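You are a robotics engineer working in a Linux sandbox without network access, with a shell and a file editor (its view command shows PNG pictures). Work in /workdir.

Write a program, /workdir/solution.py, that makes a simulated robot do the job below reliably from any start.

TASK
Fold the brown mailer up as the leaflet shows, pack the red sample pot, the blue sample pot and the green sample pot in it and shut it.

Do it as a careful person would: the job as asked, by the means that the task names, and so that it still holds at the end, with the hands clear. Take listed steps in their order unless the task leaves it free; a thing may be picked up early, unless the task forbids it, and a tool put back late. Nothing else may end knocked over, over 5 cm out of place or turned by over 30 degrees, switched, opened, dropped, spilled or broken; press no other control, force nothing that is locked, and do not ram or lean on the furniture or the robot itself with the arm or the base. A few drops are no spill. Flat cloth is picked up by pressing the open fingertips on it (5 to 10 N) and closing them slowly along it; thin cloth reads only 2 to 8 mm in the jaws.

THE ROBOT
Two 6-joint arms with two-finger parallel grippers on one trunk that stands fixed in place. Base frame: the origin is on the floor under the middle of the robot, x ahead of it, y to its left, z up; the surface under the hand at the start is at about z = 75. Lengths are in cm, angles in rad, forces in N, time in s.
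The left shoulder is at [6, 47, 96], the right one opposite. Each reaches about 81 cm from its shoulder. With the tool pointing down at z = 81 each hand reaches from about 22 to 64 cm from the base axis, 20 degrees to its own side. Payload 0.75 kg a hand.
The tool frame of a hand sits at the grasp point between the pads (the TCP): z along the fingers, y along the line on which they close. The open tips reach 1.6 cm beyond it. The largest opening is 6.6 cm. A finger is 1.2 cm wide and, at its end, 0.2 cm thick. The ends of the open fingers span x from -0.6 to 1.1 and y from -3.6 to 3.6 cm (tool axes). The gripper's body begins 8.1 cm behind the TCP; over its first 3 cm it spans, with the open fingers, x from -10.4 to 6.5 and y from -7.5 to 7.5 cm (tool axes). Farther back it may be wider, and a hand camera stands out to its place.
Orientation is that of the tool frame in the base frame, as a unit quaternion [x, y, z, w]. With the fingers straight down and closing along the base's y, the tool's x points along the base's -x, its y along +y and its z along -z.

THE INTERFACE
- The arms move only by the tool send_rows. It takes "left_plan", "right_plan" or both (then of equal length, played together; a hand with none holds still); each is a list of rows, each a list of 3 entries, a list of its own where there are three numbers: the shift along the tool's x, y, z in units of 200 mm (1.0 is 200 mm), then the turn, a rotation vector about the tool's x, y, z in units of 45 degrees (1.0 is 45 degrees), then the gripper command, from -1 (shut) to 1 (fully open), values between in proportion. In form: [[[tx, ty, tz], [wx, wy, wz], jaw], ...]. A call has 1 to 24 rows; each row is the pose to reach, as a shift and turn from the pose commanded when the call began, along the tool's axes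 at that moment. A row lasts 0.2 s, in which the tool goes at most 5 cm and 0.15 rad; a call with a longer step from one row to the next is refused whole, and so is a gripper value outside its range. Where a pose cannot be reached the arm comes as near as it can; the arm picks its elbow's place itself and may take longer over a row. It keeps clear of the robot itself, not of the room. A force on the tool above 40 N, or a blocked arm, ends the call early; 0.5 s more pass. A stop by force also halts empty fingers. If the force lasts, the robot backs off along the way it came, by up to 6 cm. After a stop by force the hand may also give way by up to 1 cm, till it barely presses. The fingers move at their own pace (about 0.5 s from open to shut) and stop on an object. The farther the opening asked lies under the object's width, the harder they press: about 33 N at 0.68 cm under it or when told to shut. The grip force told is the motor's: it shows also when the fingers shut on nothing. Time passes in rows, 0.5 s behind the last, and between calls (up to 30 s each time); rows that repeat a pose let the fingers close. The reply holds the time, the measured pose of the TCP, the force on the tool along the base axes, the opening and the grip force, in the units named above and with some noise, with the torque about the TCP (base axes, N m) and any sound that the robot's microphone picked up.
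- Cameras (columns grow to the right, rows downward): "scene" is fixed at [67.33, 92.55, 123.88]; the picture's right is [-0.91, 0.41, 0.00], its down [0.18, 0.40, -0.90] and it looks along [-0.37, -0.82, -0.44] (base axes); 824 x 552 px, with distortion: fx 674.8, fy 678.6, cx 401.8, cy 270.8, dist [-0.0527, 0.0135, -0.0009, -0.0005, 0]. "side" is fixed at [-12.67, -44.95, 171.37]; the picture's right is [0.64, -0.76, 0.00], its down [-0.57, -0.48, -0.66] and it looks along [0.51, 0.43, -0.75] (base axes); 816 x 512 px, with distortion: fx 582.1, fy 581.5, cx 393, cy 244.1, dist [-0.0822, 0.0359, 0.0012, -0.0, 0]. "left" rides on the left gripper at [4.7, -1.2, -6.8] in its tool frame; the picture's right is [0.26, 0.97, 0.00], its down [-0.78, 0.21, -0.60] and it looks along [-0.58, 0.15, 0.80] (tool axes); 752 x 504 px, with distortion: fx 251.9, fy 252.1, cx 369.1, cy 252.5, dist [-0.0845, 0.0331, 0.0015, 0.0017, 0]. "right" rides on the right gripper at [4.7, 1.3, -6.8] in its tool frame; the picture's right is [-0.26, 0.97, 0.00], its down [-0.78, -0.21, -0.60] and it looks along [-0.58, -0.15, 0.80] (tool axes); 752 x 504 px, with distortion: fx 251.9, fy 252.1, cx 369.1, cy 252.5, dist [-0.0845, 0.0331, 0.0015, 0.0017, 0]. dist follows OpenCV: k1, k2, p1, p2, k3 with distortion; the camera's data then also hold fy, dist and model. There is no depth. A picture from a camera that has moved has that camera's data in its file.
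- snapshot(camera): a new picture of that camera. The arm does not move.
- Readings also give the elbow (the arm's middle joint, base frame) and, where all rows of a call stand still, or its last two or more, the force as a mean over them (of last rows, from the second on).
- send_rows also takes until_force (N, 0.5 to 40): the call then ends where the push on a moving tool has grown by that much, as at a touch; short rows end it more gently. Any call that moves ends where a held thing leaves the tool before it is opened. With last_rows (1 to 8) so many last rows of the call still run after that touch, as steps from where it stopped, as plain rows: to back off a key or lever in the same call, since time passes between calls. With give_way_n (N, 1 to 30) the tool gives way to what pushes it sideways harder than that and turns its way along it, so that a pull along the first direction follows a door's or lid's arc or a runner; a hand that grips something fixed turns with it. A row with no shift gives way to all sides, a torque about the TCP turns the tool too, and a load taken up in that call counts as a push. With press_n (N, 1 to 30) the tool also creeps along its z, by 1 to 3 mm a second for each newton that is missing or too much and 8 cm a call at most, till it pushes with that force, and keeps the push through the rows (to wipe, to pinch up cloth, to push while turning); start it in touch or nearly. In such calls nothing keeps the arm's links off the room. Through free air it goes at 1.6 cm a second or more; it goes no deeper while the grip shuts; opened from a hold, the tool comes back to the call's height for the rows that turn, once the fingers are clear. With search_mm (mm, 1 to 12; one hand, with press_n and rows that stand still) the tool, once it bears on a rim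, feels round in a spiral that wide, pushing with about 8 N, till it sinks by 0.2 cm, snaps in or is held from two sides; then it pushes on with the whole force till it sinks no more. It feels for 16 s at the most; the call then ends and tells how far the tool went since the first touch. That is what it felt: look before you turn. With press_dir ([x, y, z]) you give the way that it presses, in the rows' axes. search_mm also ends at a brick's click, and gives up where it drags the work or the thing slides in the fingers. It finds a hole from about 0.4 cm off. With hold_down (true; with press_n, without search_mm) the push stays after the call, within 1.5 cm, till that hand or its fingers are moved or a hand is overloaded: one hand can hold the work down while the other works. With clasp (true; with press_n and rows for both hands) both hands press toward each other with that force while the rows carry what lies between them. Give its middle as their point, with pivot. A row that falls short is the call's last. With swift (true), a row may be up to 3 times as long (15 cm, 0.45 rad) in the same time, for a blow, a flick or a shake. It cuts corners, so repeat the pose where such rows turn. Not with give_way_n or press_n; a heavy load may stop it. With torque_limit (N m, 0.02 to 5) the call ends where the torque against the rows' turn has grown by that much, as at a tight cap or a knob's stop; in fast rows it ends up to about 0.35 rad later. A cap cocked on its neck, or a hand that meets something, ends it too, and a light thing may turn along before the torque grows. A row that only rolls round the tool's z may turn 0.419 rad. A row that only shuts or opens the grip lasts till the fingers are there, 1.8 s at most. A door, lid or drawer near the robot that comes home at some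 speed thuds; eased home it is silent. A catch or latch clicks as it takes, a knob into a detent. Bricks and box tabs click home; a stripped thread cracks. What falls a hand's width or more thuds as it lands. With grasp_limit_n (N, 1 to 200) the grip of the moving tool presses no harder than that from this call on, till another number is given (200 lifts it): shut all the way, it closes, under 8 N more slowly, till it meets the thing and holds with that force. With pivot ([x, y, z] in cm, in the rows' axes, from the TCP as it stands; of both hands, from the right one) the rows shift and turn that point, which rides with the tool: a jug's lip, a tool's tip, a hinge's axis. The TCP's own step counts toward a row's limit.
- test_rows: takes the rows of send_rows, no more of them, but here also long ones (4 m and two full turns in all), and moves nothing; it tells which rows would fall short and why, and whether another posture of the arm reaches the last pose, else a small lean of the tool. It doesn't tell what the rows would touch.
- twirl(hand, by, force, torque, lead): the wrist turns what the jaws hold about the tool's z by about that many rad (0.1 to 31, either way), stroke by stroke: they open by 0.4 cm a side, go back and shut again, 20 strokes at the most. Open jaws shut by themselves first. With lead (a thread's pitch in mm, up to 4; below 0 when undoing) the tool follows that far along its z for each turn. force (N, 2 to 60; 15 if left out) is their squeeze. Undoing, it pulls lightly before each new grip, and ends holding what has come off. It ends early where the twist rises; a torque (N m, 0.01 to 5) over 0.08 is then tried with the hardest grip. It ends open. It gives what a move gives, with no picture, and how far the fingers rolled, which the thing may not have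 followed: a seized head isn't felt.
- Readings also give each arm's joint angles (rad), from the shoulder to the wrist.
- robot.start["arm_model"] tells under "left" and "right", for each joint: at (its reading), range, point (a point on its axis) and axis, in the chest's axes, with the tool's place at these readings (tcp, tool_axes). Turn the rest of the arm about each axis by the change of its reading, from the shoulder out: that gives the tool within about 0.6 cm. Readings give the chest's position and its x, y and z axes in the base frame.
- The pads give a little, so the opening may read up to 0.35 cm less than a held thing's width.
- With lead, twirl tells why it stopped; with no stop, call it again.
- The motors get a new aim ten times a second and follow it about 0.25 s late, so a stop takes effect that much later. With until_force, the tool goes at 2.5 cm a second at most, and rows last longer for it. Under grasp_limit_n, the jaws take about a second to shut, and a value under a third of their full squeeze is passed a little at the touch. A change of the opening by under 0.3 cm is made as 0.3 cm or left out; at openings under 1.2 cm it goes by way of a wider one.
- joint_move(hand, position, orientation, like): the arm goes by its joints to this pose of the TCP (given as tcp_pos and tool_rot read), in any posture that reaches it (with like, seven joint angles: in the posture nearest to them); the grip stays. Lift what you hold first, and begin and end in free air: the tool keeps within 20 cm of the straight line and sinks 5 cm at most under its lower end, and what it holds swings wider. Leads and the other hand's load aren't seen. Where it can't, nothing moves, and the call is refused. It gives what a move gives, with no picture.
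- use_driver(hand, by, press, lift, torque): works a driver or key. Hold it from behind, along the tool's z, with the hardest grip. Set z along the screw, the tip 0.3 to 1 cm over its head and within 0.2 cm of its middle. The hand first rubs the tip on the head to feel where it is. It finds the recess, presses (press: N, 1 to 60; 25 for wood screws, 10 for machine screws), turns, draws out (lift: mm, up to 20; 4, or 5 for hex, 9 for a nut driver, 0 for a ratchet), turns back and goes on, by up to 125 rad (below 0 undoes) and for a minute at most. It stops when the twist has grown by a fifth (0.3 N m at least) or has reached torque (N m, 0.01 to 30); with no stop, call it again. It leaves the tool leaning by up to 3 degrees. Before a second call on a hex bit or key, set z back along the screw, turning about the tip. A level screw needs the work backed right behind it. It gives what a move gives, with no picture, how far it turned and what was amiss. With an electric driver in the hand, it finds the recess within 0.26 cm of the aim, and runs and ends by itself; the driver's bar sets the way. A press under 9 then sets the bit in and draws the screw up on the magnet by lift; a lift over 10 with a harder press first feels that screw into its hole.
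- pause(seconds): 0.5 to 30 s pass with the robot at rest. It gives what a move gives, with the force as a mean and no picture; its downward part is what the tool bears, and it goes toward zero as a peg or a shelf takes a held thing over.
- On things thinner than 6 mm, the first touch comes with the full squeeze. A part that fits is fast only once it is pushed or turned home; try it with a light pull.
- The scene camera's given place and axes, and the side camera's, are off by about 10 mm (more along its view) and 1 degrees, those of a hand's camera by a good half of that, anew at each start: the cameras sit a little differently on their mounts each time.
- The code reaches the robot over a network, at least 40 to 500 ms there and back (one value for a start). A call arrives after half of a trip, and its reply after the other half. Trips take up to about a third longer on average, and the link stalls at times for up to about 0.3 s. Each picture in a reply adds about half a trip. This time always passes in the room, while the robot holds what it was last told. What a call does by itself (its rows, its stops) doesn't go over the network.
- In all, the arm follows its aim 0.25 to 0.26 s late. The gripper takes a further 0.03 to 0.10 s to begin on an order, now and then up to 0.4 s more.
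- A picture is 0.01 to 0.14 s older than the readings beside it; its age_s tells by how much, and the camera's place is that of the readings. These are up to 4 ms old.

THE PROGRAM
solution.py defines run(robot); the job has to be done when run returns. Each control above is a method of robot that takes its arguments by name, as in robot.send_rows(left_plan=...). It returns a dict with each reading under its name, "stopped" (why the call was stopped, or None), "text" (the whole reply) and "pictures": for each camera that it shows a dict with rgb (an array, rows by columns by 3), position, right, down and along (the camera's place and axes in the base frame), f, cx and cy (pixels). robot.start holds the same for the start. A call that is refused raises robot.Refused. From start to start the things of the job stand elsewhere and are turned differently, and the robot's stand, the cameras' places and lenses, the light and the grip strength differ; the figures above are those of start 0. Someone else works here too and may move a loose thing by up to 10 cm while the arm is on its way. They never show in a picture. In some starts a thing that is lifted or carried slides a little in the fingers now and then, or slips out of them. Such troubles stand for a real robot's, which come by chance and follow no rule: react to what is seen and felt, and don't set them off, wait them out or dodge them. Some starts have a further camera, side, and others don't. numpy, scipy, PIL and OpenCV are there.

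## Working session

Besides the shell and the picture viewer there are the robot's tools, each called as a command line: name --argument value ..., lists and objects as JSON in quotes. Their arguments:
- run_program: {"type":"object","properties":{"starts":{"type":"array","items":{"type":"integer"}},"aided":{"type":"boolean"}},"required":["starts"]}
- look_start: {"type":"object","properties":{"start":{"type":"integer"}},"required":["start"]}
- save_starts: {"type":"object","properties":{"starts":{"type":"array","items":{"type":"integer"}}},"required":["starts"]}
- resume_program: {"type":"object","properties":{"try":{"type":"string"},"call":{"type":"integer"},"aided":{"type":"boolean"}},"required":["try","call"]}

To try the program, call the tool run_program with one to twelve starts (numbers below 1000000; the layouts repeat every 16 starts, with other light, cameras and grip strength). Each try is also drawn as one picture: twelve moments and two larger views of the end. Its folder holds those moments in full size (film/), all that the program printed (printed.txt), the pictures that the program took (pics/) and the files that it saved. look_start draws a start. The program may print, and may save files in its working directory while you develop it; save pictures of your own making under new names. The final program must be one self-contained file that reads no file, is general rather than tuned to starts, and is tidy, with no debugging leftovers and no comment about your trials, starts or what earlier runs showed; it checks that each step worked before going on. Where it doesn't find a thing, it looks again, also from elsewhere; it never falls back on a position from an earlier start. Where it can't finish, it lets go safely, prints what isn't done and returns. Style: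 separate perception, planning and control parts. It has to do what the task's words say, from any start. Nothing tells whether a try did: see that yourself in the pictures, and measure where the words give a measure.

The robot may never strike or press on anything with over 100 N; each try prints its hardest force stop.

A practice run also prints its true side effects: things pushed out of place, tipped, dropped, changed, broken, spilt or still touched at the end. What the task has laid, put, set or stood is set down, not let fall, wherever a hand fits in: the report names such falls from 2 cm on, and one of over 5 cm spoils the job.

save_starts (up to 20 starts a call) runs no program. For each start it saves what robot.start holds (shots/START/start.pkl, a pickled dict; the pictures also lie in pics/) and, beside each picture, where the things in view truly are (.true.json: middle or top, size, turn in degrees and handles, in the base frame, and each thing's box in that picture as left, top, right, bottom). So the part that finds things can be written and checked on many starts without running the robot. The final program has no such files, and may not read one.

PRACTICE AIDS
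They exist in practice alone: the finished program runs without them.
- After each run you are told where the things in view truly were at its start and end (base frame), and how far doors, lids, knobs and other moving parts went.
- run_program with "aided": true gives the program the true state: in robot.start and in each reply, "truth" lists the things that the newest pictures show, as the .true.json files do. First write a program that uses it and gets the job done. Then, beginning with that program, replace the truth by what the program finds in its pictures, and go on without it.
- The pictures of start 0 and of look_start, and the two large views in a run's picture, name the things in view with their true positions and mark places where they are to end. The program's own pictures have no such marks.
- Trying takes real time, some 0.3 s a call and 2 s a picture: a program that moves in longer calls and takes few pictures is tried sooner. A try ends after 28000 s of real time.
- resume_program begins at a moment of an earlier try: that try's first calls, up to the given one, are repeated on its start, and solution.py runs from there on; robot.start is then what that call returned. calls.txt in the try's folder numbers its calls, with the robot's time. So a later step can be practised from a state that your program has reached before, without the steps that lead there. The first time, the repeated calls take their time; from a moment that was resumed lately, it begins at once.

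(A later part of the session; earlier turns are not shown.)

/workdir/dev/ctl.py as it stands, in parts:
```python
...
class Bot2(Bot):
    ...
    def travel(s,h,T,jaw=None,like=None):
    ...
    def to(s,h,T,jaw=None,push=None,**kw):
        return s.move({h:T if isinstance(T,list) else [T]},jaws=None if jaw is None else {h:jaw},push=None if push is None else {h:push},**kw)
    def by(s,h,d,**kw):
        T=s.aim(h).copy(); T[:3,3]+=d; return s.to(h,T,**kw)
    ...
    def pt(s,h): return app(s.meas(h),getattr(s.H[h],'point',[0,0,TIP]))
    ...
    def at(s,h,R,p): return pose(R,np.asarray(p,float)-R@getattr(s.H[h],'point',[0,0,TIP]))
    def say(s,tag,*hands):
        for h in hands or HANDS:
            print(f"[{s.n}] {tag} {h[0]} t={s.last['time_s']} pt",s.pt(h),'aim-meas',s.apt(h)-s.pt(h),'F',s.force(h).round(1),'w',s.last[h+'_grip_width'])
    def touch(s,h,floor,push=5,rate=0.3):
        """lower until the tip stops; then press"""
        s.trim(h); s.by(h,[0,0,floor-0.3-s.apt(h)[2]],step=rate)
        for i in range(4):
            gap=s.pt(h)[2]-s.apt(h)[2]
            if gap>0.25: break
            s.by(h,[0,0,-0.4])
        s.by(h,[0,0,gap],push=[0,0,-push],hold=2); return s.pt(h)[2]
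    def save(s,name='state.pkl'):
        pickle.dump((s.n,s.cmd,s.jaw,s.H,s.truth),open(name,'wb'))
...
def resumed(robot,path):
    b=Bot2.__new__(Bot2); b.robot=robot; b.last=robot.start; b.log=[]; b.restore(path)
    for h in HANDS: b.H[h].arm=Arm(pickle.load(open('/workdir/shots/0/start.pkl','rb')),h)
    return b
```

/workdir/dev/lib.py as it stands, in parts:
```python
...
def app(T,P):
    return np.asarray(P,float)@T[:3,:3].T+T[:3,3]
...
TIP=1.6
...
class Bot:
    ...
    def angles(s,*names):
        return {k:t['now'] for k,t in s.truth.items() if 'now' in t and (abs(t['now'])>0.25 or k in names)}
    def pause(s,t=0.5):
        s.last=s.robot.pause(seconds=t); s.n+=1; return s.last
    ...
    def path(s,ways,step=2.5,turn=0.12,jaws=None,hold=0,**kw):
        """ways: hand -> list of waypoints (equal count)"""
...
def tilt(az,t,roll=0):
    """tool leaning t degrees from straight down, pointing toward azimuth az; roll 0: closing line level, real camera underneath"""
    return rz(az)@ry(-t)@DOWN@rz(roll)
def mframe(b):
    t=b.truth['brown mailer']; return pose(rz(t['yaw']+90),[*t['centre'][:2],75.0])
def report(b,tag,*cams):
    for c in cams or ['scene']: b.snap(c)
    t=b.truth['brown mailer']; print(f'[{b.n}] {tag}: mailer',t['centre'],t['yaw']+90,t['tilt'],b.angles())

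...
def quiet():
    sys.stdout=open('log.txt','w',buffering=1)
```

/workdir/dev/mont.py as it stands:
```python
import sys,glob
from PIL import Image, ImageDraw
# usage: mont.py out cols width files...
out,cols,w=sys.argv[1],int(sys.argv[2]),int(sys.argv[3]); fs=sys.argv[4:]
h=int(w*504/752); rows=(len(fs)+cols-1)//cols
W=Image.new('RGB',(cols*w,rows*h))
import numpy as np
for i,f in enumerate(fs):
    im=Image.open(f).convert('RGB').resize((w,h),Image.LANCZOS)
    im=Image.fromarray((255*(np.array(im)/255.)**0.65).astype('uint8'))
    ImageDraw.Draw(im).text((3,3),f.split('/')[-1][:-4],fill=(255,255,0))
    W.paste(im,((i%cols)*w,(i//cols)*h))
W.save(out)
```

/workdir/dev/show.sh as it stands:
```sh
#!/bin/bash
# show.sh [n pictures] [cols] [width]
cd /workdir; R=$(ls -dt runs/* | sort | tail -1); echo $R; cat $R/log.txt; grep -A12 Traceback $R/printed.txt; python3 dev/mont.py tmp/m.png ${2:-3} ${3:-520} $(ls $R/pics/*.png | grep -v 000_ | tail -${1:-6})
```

run_program --starts '[12]' --aided true

```text
start 12: the program ran to its end; ended at 102 s after 79 calls; force stops 0; side effects: none; picture: runs/012_start12/film.png
truly, at the start (base frame, cm): brown mailer middle [37.7, 11.9, 75.1], turned -83.0 degrees; red sample pot middle [27.1, -22.8, 77.2], turned -87.0 degrees; brown mailer inside top [38.1, 12.0, 75.3], turned -83.0 degrees; blue sample pot middle [34.6, -22.5, 77.2], turned -87.0 degrees; green sample pot middle [42.1, -22.1, 77.2], turned -87.0 degrees; brown mailer front wall middle [28.8, 10.9, 75.1], turned to 0.0 degrees (shut 90.0, open 0.0); brown mailer right front ear middle [30.2, -0.7, 75.1], turned to -0.0 degrees (shut 90.0, open 0.0); sample board middle [34.6, -22.5, 75.2], turned -87.0 degrees; brown mailer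 right outer wall middle [39.2, -0.5, 75.1], turned to -0.0 degrees (shut 90.0, open 0.0); brown mailer right wall top middle [39.6, -4.0, 75.1], turned to 0.0 degrees (shut 90.0, open 0.0); brown mailer back wall middle [46.8, 13.0, 75.1], turned to -0.0 degrees (shut 90.0, open 0.0); brown mailer right inner wall middle [40.0, -7.4, 75.1], turned to 0.0 degrees (shut 90.0, open 0.0); brown mailer right back ear middle [48.0, 1.4, 75.1], turned to 0.0 degrees (shut 90.0, open 0.0); brown mailer left front ear middle [27.5, 22.4, 75.1], turned to -0.0 degrees (shut 90.0, open 0.0); brown mailer left outer wall middle [36.3, 24.3, 75.1], turned to -0.0 degrees (shut 90.0, open 0.0); brown mailer left back ear middle [45.3, 24.5, 75.1], turned to 0.0 degrees (shut 90.0, open 0.0)
truly, at the end (base frame, cm): brown mailer middle [36.4, 13.6, 75.2], turned -84.0 degrees; red sample pot middle [27.1, -22.8, 77.2], turned -87.0 degrees; brown mailer inside top [36.8, 13.6, 75.3], turned -84.0 degrees; blue sample pot middle [34.6, -22.5, 77.2], turned -87.0 degrees; green sample pot middle [42.1, -22.1, 77.2], turned -87.0 degrees; brown mailer left front ear middle [26.2, 24.2, 75.2], turned to 0.1 degrees (shut 90.0, open 0.0); brown mailer front wall middle [27.4, 12.6, 75.2], turned to 0.0 degrees (shut 90.0, open 0.0); brown mailer left outer wall middle [35.0, 26.0, 75.2], turned to 0.0 degrees (shut 90.0, open 0.0); brown mailer left wall top middle [34.6, 29.5, 75.2], turned to 1.0 degrees (shut 90.0, open 0.0); brown mailer left inner wall middle [34.2, 32.9, 75.2], turned to -0.0 degrees (shut 90.0, open 0.0); brown mailer left back ear middle [44.0, 26.1, 75.2], turned to 0.1 degrees (shut 90.0, open 0.0); brown mailer right front ear middle [28.8, 1.1, 75.2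], turned to 0.0 degrees (shut 90.0, open 0.0); brown mailer back wall middle [45.4, 14.6, 75.2], turned to -0.0 degrees (shut 90.0, open 0.0); brown mailer right outer wall middle [37.7, 1.1, 75.2], turned to -0.0 degrees (shut 90.0, open 0.0); sample board middle [34.6, -22.5, 75.2], turned -87.0 degrees; brown mailer right wall top middle [38.1, -2.3, 75.2], turned to 0.0 degrees (shut 90.0, open 0.0)
truly, parts that move: brown mailer front wall turns from 90 (shut) to 0 (open) degrees: 0 at the start, 0 to 0.1 on the way, 0 at the end; brown mailer right front ear turns from 90 (shut) to 0 (open) degrees: -0 at the start, -0 to -0 on the way, 0 at the end; brown mailer right outer wall turns from 90 (shut) to 0 (open) degrees: -0 at the start, -0 to -0 on the way, -0 at the end; brown mailer right wall top turns from 90 (shut) to 0 (open) degrees: 0 at the start, 0 to 0 on the way, 0 at the end; brown mailer back wall turns from 90 (shut) to 0 (open) degrees: -0 at the start, -0.1 to -0 on the way, -0 at the end; brown mailer right inner wall turns from 90 (shut) to 0 (open) degrees: 0 at the start, 0 to 0 on the way, -0 at the end; brown mailer right back ear turns from 90 (shut) to 0 (open) degrees: 0 at the start, 0 to 0.1 on the way, 0.1 at the end; brown mailer left front ear turns from 90 (shut) to 0 (open) degrees: -0 at the start, -0 to 0.1 on the way, 0.1 at the end
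```

```bash
cd /workdir; dev/show.sh 8 4 450 | cut -c1-200
```

```text
runs/012_start12
[5] (0, 7.5) l t=10.3 pt [36.68 19.5  75.34] aim-meas [ 0.1  -0.16  0.  ] F [ 0.3  0.3 17.3] w 0.0
[6] 10: mailer [37.8, 11.8, 75.1] 7.0 0 {}
[7] (0, 7.5) l t=12.1 pt [36.71 19.52 75.33] aim-meas [ 0.08 -0.18  0.01] F [ 4.3 -2.5 28.9] w 0.0
[8] 25: mailer [37.8, 11.8, 75.1] 7.0 0 {}
[12] (0, 8.8) l t=18.6 pt [36.8  20.53 75.35] aim-meas [-0.07  0.    0.  ] F [ 4.4 -4.1 14.3] w 0.0
[13] 10: mailer [37.8, 11.9, 75.1] 7.0 0 {}
[14] (0, 8.8) l t=20.3 pt [36.81 20.55 75.34] aim-meas [-0.08 -0.02  0.01] F [ 7.  -6.4 24.9] w 0.0
[15] 25: mailer [37.8, 11.9, 75.1] 7.0 0 {}
[19] (0, 9.7) l t=26.7 pt [36.47 21.67 75.35] aim-meas [ 0.15 -0.14  0.  ] F [-1.1  1.5 13.6] w 0.0
[20] 10: mailer [37.7, 11.9, 75.1] 7.0 0 {}
[21] (0, 9.7) l t=28.4 pt [36.48 21.68 75.35] aim-meas [ 0.14 -0.15  0.  ] F [ 3.3 -1.  23.3] w 0.0
[22] 25: mailer [37.7, 11.9, 75.2] 7.0 0 {}
[26] (0, 15.0) l t=35.3 pt [35.88 26.78 75.31] aim-meas [-0.01  0.    0.  ] F [ 4.1 -3.1 14.7] w 0.0
[27] 10: mailer [37.7, 12.0, 75.2] 7.0 0 {'left wall top': 0.5}
[28] (0, 15.0) l t=37.0 pt [35.87 26.8  75.31] aim-meas [-0.   -0.02  0.  ] F [ 7.4 -4.6 20.5] w 0.0
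[29] 25: mailer [37.7, 12.0, 75.2] 7.0 0 {'left wall top': 0.8}
[33] (0, 16.0) l t=43.4 pt [35.82 27.85 75.31] aim-meas [-0.07  0.03  0.  ] F [ 1.6 -0.5 16.6] w 0.0
[34] 10: mailer [37.6, 12.1, 75.2] 7.0 0 {'left wall top': 0.8}
[35] (0, 16.0) l t=45.1 pt [35.82 27.86 75.31] aim-meas [-0.07  0.02  0.  ] F [ 6.8 -2.9 23.3] w 0.0
[36] 25: mailer [37.6, 12.1, 75.2] 7.0 0 {'left wall top': 1.1}
[40] (-4.6, 0) l t=54.0 pt [33.15 11.35 75.35] aim-meas [-0.12  0.19  0.  ] F [ 6.  -7.5 15. ] w 0.0
[41] 10: mailer [37.4, 12.3, 75.1] 7.0 0 {'left wall top': 1.1}
[42] (-4.6, 0) l t=55.7 pt [33.13 11.39 75.35] aim-meas [-0.09  0.15 -0.  ] F [  9.5 -11.9  24.9] w 0.0
[43] 25: mailer [37.4, 12.3, 75.1] 7.0 0 {'left wall top': 1.1}
[47] (-5.5, 0) l t=62.1 pt [31.99 11.54 75.35] aim-meas [-0.05  0.09  0.01] F [ 5.4 -5.7 12.4] w 0.0
[48] 10: mailer [37.2, 12.6, 75.1] 7.0 0 {'left wall top': 1.1}
[49] (-5.5, 0) l t=63.8 pt [32.   11.56 75.35] aim-meas [-0.06  0.07  0.01] F [ 7.7 -8.5 25.2] w 0.0
[50] 25: mailer [37.2, 12.6, 75.1] 7.0 0 {'left wall top': 1.1}
[54] (-6.3, 0) l t=70.2 pt [30.79 11.87 75.33] aim-meas [ 0.16 -0.04  0.02] F [ 1.2 -1.9  9.9] w 0.0
[55] 10: mailer [37.0, 12.8, 75.2] 7.0 0 {'left wall top': 1.0}
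[56] (-6.3, 0) l t=71.9 pt [30.8  11.89 75.33] aim-meas [ 0.15 -0.06  0.02] F [ 5.3 -8.5 23.8] w 0.0
[57] 25: mailer [37.0, 12.8, 75.2] 7.0 0 {'left wall top': 1.0}
[61] (5.5, 0) l t=79.3 pt [42.63 13.42 75.35] aim-meas [-0.17  0.05  0.  ] F [-1.4  1.  12. ] w 0.0
[62] 10: mailer [37.0, 12.9, 75.1] 6.0 0 {'left wall top': 1.0}
[63] (5.5, 0) l t=81.0 pt [42.65 13.44 75.34] aim-meas [-0.19  0.03  0.01] F [ 6.3 -6.2 29.9] w 0.0
[64] 25: mailer [37.0, 12.9, 75.1] 6.0 0 {'left wall top': 1.0}
[68] (11.8, 0) l t=88.1 pt [49.   14.11 75.31] aim-meas [-0.27  0.02 -0.  ] F [ 5.6 -4.9 12.3] w 0.0
[69] 10: mailer [36.9, 13.0, 75.2] 6.0 0 {'left wall top': 1.0}
[70] (11.8, 0) l t=89.8 pt [48.95 14.17 75.32] aim-meas [-0.22 -0.04 -0.01] F [ 15.1 -12.6  25.9] w 0.0
[71] 25: mailer [36.8, 13.1, 75.2] 6.0 0 {'right lid wing': 0.3, 'left wall top': 1.0}
[75] (-9, 8.5) l t=98.7 pt [26.92 20.68 75.33] aim-meas [ 0.04 -0.07  0.01] F [ 0.7  0.4 19.6] w 0.0
[76] 10: mailer [36.5, 13.4, 75.2] 6.0 0 {'left wall top': 1.0}
[77] (-9, 8.5) l t=100.4 pt [26.94 20.7  75.33] aim-meas [ 0.02 -0.08  0.01] F [ 5.  -3.3 28.5] w 0.0
[78] 25: mailer [36.5, 13.4, 75.2] 6.0 0 {'left wall top': 1.0}
```

```bash
cd /workdir
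cat > solution.py <<'E'
import sys; sys.path.insert(0,'/workdir/dev')
from ctl import *
def run(robot):
    quiet(); b=resumed(robot,'/workdir/runs/006_start12/state.pkl'); M=mframe(b)
    P=lambda *p: app(M,p); U=-M[:3,1]; Z=np.array([0,0,1.]); h='left'
    b.by('left',[0,0,9],push=[0,0,0]); b.by('right',[0,0,0],push=[0,0,-18])
    first=True
    for t,N in [(10,6),(25,6),(45,6),(60,6),(25,12),(10,12)]:
        R=M[:3,:3]@tilt(-90,t,-90); s=-np.sign(R[:,1]@U); print('--- tilt',t,'N',N)
        b.H[h].point=np.array([0,s*3.3,TIP])
        if first: b.travel(h,b.at(h,R,P(0,24,6)),jaw=1,like=np.array([0,0.5,2.1,1.2,0.8,-0.9])); first=False
        b.to(h,[b.at(h,R,P(0,24,4)),b.at(h,R,P(0,23.2,1.2))],push=[0,0,0])
        b.touch(h,75,1); b.say('touch',h)
        b.by(h,U*1.6,step=0.3); b.say('in',h)
        p0=b.pt(h); b.to(h,b.at(h,R,p0),push=U*N,hold=2); b.say('push',h); p0=b.pt(h)
        for a in [8,16,24,32,42]:
            d=-U*np.cos(np.radians(a))+Z*np.sin(np.radians(a))
            b.to(h,b.at(h,R,p0+U*6.6+d*6.6),step=0.3,push=-d*N,hold=0); b.say(str(a),h)
            if a>10:
                b.truth.pop('left inner wall',0); b.truth.pop('left wall top',0); report(b,str(a),h)
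                if b.angles().get('left inner wall',0)<1: break
        b.by(h,-U*3,push=[0,0,0],step=0.6); report(b,'released',h); M=mframe(b)
        if b.angles().get('left inner wall',0)>2: break
    b.pause(); b.save()
E
```

```text
(no output)
```

resume_program --try "006_start12" --call 17 --aided true

```text
start 12: the program crashed; ended at 108 s after 48 calls; force stops 0; side effects: mailer is still touched; picture: runs/013_start12/film.png
truly, at the start (base frame, cm): brown mailer middle [37.7, 11.9, 75.1], turned -83.0 degrees; red sample pot middle [27.1, -22.8, 77.2], turned -87.0 degrees; brown mailer inside top [38.1, 12.0, 75.3], turned -83.0 degrees; blue sample pot middle [34.6, -22.5, 77.2], turned -87.0 degrees; green sample pot middle [42.1, -22.1, 77.2], turned -87.0 degrees; brown mailer front wall middle [28.8, 10.9, 75.1], turned to 0.0 degrees (shut 90.0, open 0.0); brown mailer right front ear middle [30.2, -0.7, 75.1], turned to -0.0 degrees (shut 90.0, open 0.0); sample board middle [34.6, -22.5, 75.2], turned -87.0 degrees; brown mailer right outer wall middle [39.2, -0.5, 75.1], turned to -0.0 degrees (shut 90.0, open 0.0); brown mailer right wall top middle [39.6, -4.0, 75.1], turned to 0.0 degrees (shut 90.0, open 0.0); brown mailer back wall middle [46.8, 13.0, 75.1], turned to -0.0 degrees (shut 90.0, open 0.0); brown mailer right inner wall middle [40.0, -7.4, 75.1], turned to 0.0 degrees (shut 90.0, open 0.0); brown mailer right back ear middle [48.0, 1.4, 75.1], turned to 0.0 degrees (shut 90.0, open 0.0); brown mailer left front ear middle [27.5, 22.4, 75.1], turned to -0.0 degrees (shut 90.0, open 0.0); brown mailer left outer wall middle [36.3, 24.3, 75.1], turned to -0.0 degrees (shut 90.0, open 0.0);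 brown mailer left back ear middle [45.3, 24.5, 75.1], turned to 0.0 degrees (shut 90.0, open 0.0)
truly, at the end (base frame, cm): brown mailer middle [43.2, 6.4, 75.1], turned -82.0 degrees; red sample pot middle [27.1, -22.8, 77.2], turned -87.0 degrees; brown mailer inside top [43.6, 6.4, 75.3], turned -82.0 degrees; blue sample pot middle [34.6, -22.5, 77.2], turned -87.0 degrees; green sample pot middle [42.1, -22.1, 77.2], turned -87.0 degrees; brown mailer left inner wall middle [40.6, 25.2, 77.8], turned to -11.6 degrees (shut 90.0, open 0.0); brown mailer left wall top middle [41.0, 21.8, 77.3], turned to 1.0 degrees (shut 90.0, open 0.0); brown mailer left outer wall middle [41.5, 18.6, 76.2], turned to 18.5 degrees (shut 90.0, open 0.0); brown mailer right outer wall middle [44.9, -6.0, 75.2], turned to 0.4 degrees (shut 90.0, open 0.0); brown mailer front wall middle [34.2, 5.1, 75.2], turned to 0.3 degrees (shut 90.0, open 0.0); brown mailer right front ear middle [35.9, -6.4, 75.2], turned to 0.0 degrees (shut 90.0, open 0.0); brown mailer back wall middle [52.2, 7.6, 75.2], turned to 0.0 degrees (shut 90.0, open 0.0); brown mailer right wall top middle [45.4, -9.5, 75.2], turned to -0.0 degrees (shut 90.0, open 0.0); brown mailer right back ear middle [53.6, -3.9, 75.2], turned to 0.2 degrees (shut 90.0, open 0.0); brown mailer left front ear middle [32.7, 16.6, 75.2], turned to 0.0 degrees (shut 90.0, open 0.0); brown mailer left back ear middle [50.4, 19.1, 75.2], turned to 0.0 degrees (shut 90.0, open 0.0)
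truly, parts that move: brown mailer front wall turns from 90 (shut) to 0 (open) degrees: 0 at the start, 0 to 0.3 on the way, 0.3 at the end; brown mailer right front ear turns from 90 (shut) to 0 (open) degrees: -0 at the start, -0 to -0 on the way, 0 at the end; brown mailer right outer wall turns from 90 (shut) to 0 (open) degrees: -0 at the start, -0 to 0.8 on the way, 0.4 at the end; brown mailer right wall top turns from 90 (shut) to 0 (open) degrees: 0 at the start, 0 to 0 on the way, -0 at the end; brown mailer back wall turns from 90 (shut) to 0 (open) degrees: -0 at the start, -0 to -0 on the way, 0 at the end; brown mailer right inner wall turns from 90 (shut) to 0 (open) degrees: 0 at the start, 0 to 0 on the way, -0 at the end; brown mailer right back ear turns from 90 (shut) to 0 (open) degrees: 0 at the start, 0 to 0.3 on the way, 0.2 at the end; brown mailer left front ear turns from 90 (shut) to 0 (open) degrees: -0 at the start, -0 to -0 on the way, 0 at the end
Traceback (most recent call last):
  File "solution.py", line 15, in run
    p0=b.pt(h); b.to(h,b.at(h,R,p0),push=U*N,hold=2); b.say('push',h); p0=b.pt(h)
                ~~~~^^^^^^^^^^^^^^^^^^^^^^^^^^^^^^^^
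  File "/workdir/dev/ctl.py", line 53, in to
    return s.move({h:T if isinstance(T,list) else [T]},jaws=None if jaw is None else {h:jaw},push=None if push is None else {h:push},**kw)
           ~~~~~~^^^^^^^^^^^^^^^^^^^^^^^^^^^^^^^^^^^^^^^^^^^^^^^^^^^^^^^^^^^^^^^^^^^^^^^^^^^^^^^^^^^^^^^^^^^^^^^^^^^^^^^^^^^^^^^^^^^^^^^^^
  File "/workdir/dev/ctl.py", line 29, in move
    r=s.rows({h:out[h][i:i+24] for h in ways},jaws,**kw)
  File "/workdir/dev/lib.py", line 70, in rows
    r=s.robot.send_rows(**a,**kw); s.last=r; s.n+=1
Refused: row 1 steps farther than a row can; nothing moved
```

```bash
cd /workdir; dev/show.sh 8 4 450 | cut -c1-200 | sed "s/'right [a-z ]*': [0-9.]*,\? \?//g; s/'front wall': [0-9.]*,\? \?//"
```

```text
runs/013_start12
--- tilt 10 N 6
  travel left [0.4  0.34 1.94 0.22 0.79 0.34]
[23] touch l t=42.2 pt [41.53 30.6  75.07] aim-meas [-0.15  0.02  0.04] F [ 5.5 -2.3 -2.8] w 6.6
[24] in l t=44.3 pt [41.49 29.53 75.07] aim-meas [ 0.03 -0.51  0.03] F [-8.1  7.4  5.5] w 6.6
[25] push l t=45.7 pt [41.32 28.71 75.1 ] aim-meas [ 0.17  0.81 -0.03] F [ 5.4 16.2  0.6] w 6.6
[26] 8 l t=47.5 pt [40.97 28.44 75.66] aim-meas [0.36 0.21 0.36] F [ 0.2 22.6 -2. ] w 6.6
[27] 16 l t=49.1 pt [41.03 27.8  76.94] aim-meas [ 0.31  0.66 -0.02] F [-2.  18.8  2. ] w 6.6
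[28] 16: mailer [43.3, 6.3, 75.1] 7.0 0 {'left outer wall': 28.6, 'left inner wall': -30.5, 'left wall top': -10.2}
[30] released: mailer [43.2, 6.3, 75.1] 7.0 0 {'left outer wall': 9.9, 'left inner wall': -11.8, 'left wall top': -0.5}
--- tilt 25 N 6
[33] touch l t=57.1 pt [40.43 29.22 75.2 ] aim-meas [-0.06  0.1  -0.01] F [ 2.1 -1.4 -1.8] w 6.6
[34] in l t=59.3 pt [40.71 28.41 75.19] aim-meas [-0.2  -0.68  0.  ] F [-6.1  9.4  8.8] w 6.6
[35] push l t=60.7 pt [40.5  26.59 75.64] aim-meas [ 0.21  1.83 -0.45] F [-0.6  6.7 -2.5] w 6.6
[36] 8 l t=63.1 pt [40.3  25.02 76.92] aim-meas [ 0.21  1.5  -0.35] F [ 1.9  7.8 -3. ] w 6.6
[37] 16 l t=64.7 pt [40.2  24.72 77.66] aim-meas [ 0.32  1.61 -0.2 ] F [ 0.8  6.8 -3.3] w 6.6
[38] 16: mailer [43.2, 6.3, 75.1] 8.0 0 {'left outer wall': 46.6, 'left inner wall': -33.4, 'left wall top': -10.8}
[40] released: mailer [43.2, 6.3, 75.1] 8.0 0 {'left outer wall': 20.5, 'left inner wall': -12.3, 'left wall top': 0.9}
--- tilt 45 N 6
[43] touch l t=72.9 pt [39.88 29.19 75.45] aim-meas [ 0.09  0.08 -0.03] F [ 0.  -0.2  1.7] w 6.55
[44] in l t=75.1 pt [40.17 28.57 75.47] aim-meas [-0.06 -0.89 -0.04] F [-13.7  15.6  20.4] w 6.55
[45] push l t=76.4 pt [39.74 26.36 76.  ] aim-meas [ 0.43  2.21 -0.53] F [-0.9  0.3 -2.7] w 6.6
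[46] 8 l t=79.2 pt [39.13 24.38 77.21] aim-meas [ 0.62  1.92 -0.29] F [ 2.3  1.3 -4.8] w 6.6
[47] 16 l t=80.8 pt [39.34 24.28 78.18] aim-meas [ 0.43  1.83 -0.36] F [ 5.  -1.6 -5.6] w 6.6
[48] 16: mailer [43.2, 6.3, 75.1] 8.0 0 {'left outer wall': 27.8, 'left inner wall': -11.1, 'left wall top': 1.7}
[50] released: mailer [43.2, 6.3, 75.1] 8.0 0 {'left outer wall': 20.5, 'left inner wall': -11.4, 'left wall top': 1.3}
--- tilt 60 N 6
[53] touch l t=88.8 pt [40.04 29.22 75.64] aim-meas [-0.06  0.05 -0.1 ] F [ 4.5  0.1 -1. ] w 6.55
[54] in l t=90.9 pt [40.16 27.71 75.74] aim-meas [-0.05 -0.03 -0.2 ] F [-2.6  1.5  3.2] w 6.6
[55] push l t=92.3 pt [39.51 25.94 76.27] aim-meas [ 0.65  1.77 -0.52] F [-1.1  0.3 -3.7] w 6.6
[56] 8 l t=94.9 pt [38.89 24.22 77.51] aim-meas [ 0.63  1.66 -0.32] F [ 5.6 -0.1 -5.4] w 6.6
[57] 16 l t=96.4 pt [38.76 24.07 78.28] aim-meas [ 0.77  1.61 -0.19] F [ 4.5 -1.1 -5.6] w 6.6
[58] 16: mailer [43.2, 6.3, 75.1] 8.0 0 {'left outer wall': 24.4, 'left inner wall': -11.4, 'left wall top': 1.3}
[60] released: mailer [43.2, 6.4, 75.1] 8.0 0 {'left outer wall': 20.6, 'left inner wall': -11.4, 'left wall top': 1.3}
--- tilt 25 N 12
[63] touch l t=105.4 pt [39.99 29.46 75.22] aim-meas [-0.02 -0.08 -0.02] F [-1.5  0.5 -2.6] w 6.6
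[64] in l t=107.5 pt [40.39 28.13 75.21] aim-meas [-0.28 -0.35 -0.02] F [-5.9  6.4  6.1] w 6.6
Traceback (most recent call last):
  File "solution.py", line 15, in run
    p0=b.pt(h); b.to(h,b.at(h,R,p0),push=U*N,hold=2); b.say('push',h); p0=b.pt(h)
                ~~~~^^^^^^^^^^^^^^^^^^^^^^^^^^^^^^^^
  File "/workdir/dev/ctl.py", line 53, in to
    return s.move({h:T if isinstance(T,list) else [T]},jaws=None if jaw is None else {h:jaw},push=None if push is None else {h:push},**kw)
           ~~~~~~^^^^^^^^^^^^^^^^^^^^^^^^^^^^^^^^^^^^^^^^^^^^^^^^^^^^^^^^^^^^^^^^^^^^^^^^^^^^^^^^^^^^^^^^^^^^^^^^^^^^^^^^^^^^^^^^^^^^^^^^^
  File "/workdir/dev/ctl.py", line 29, in move
    r=s.rows({h:out[h][i:i+24] for h in ways},jaws,**kw)
```

```bash
cd /workdir && ls dev runs start0 && cat solution.py
```

```text
dev:
__pycache__
ctl.py
lib.py
mont.py
plot.py
show.sh

runs:
002_start3
003_start3
004_start12
005_start12
005_start5
006_start12
007_start12
008_start12
009_start12
010_start12
011_start12
012_start12
013_start12

start0:
pics
import sys; sys.path.insert(0,'/workdir/dev')
from ctl import *
def run(robot):
    quiet(); b=resumed(robot,'/workdir/runs/006_start12/state.pkl'); M=mframe(b)
    P=lambda *p: app(M,p); U=-M[:3,1]; Z=np.array([0,0,1.]); h='left'
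    b.by('left',[0,0,9],push=[0,0,0]); b.by('right',[0,0,0],push=[0,0,-18])
    first=True
    for t,N in [(10,6),(25,6),(45,6),(60,6),(25,12),(10,12)]:
        R=M[:3,:3]@tilt(-90,t,-90); s=-np.sign(R[:,1]@U); print('--- tilt',t,'N',N)
        b.H[h].point=np.array([0,s*3.3,TIP])
        if first: b.travel(h,b.at(h,R,P(0,24,6)),jaw=1,like=np.array([0,0.5,2.1,1.2,0.8,-0.9])); first=False
        b.to(h,[b.at(h,R,P(0,24,4)),b.at(h,R,P(0,23.2,1.2))],push=[0,0,0])
        b.touch(h,75,1); b.say('touch',h)
        b.by(h,U*1.6,step=0.3); b.say('in',h)
        p0=b.pt(h); b.to(h,b.at(h,R,p0),push=U*N,hold=2); b.say('push',h); p0=b.pt(h)
        for a in [8,16,24,32,42]:
            d=-U*np.cos(np.radians(a))+Z*np.sin(np.radians(a))
            b.to(h,b.at(h,R,p0+U*6.6+d*6.6),step=0.3,push=-d*N,hold=0); b.say(str(a),h)
            if a>10:
                b.truth.pop('left inner wall',0); b.truth.pop('left wall top',0); report(b,str(a),h)
                if b.angles().get('left inner wall',0)<1: break
        b.by(h,-U*3,push=[0,0,0],step=0.6); report(b,'released',h); M=mframe(b)
        if b.angles().get('left inner wall',0)>2: break
    b.pause(); b.save()
```

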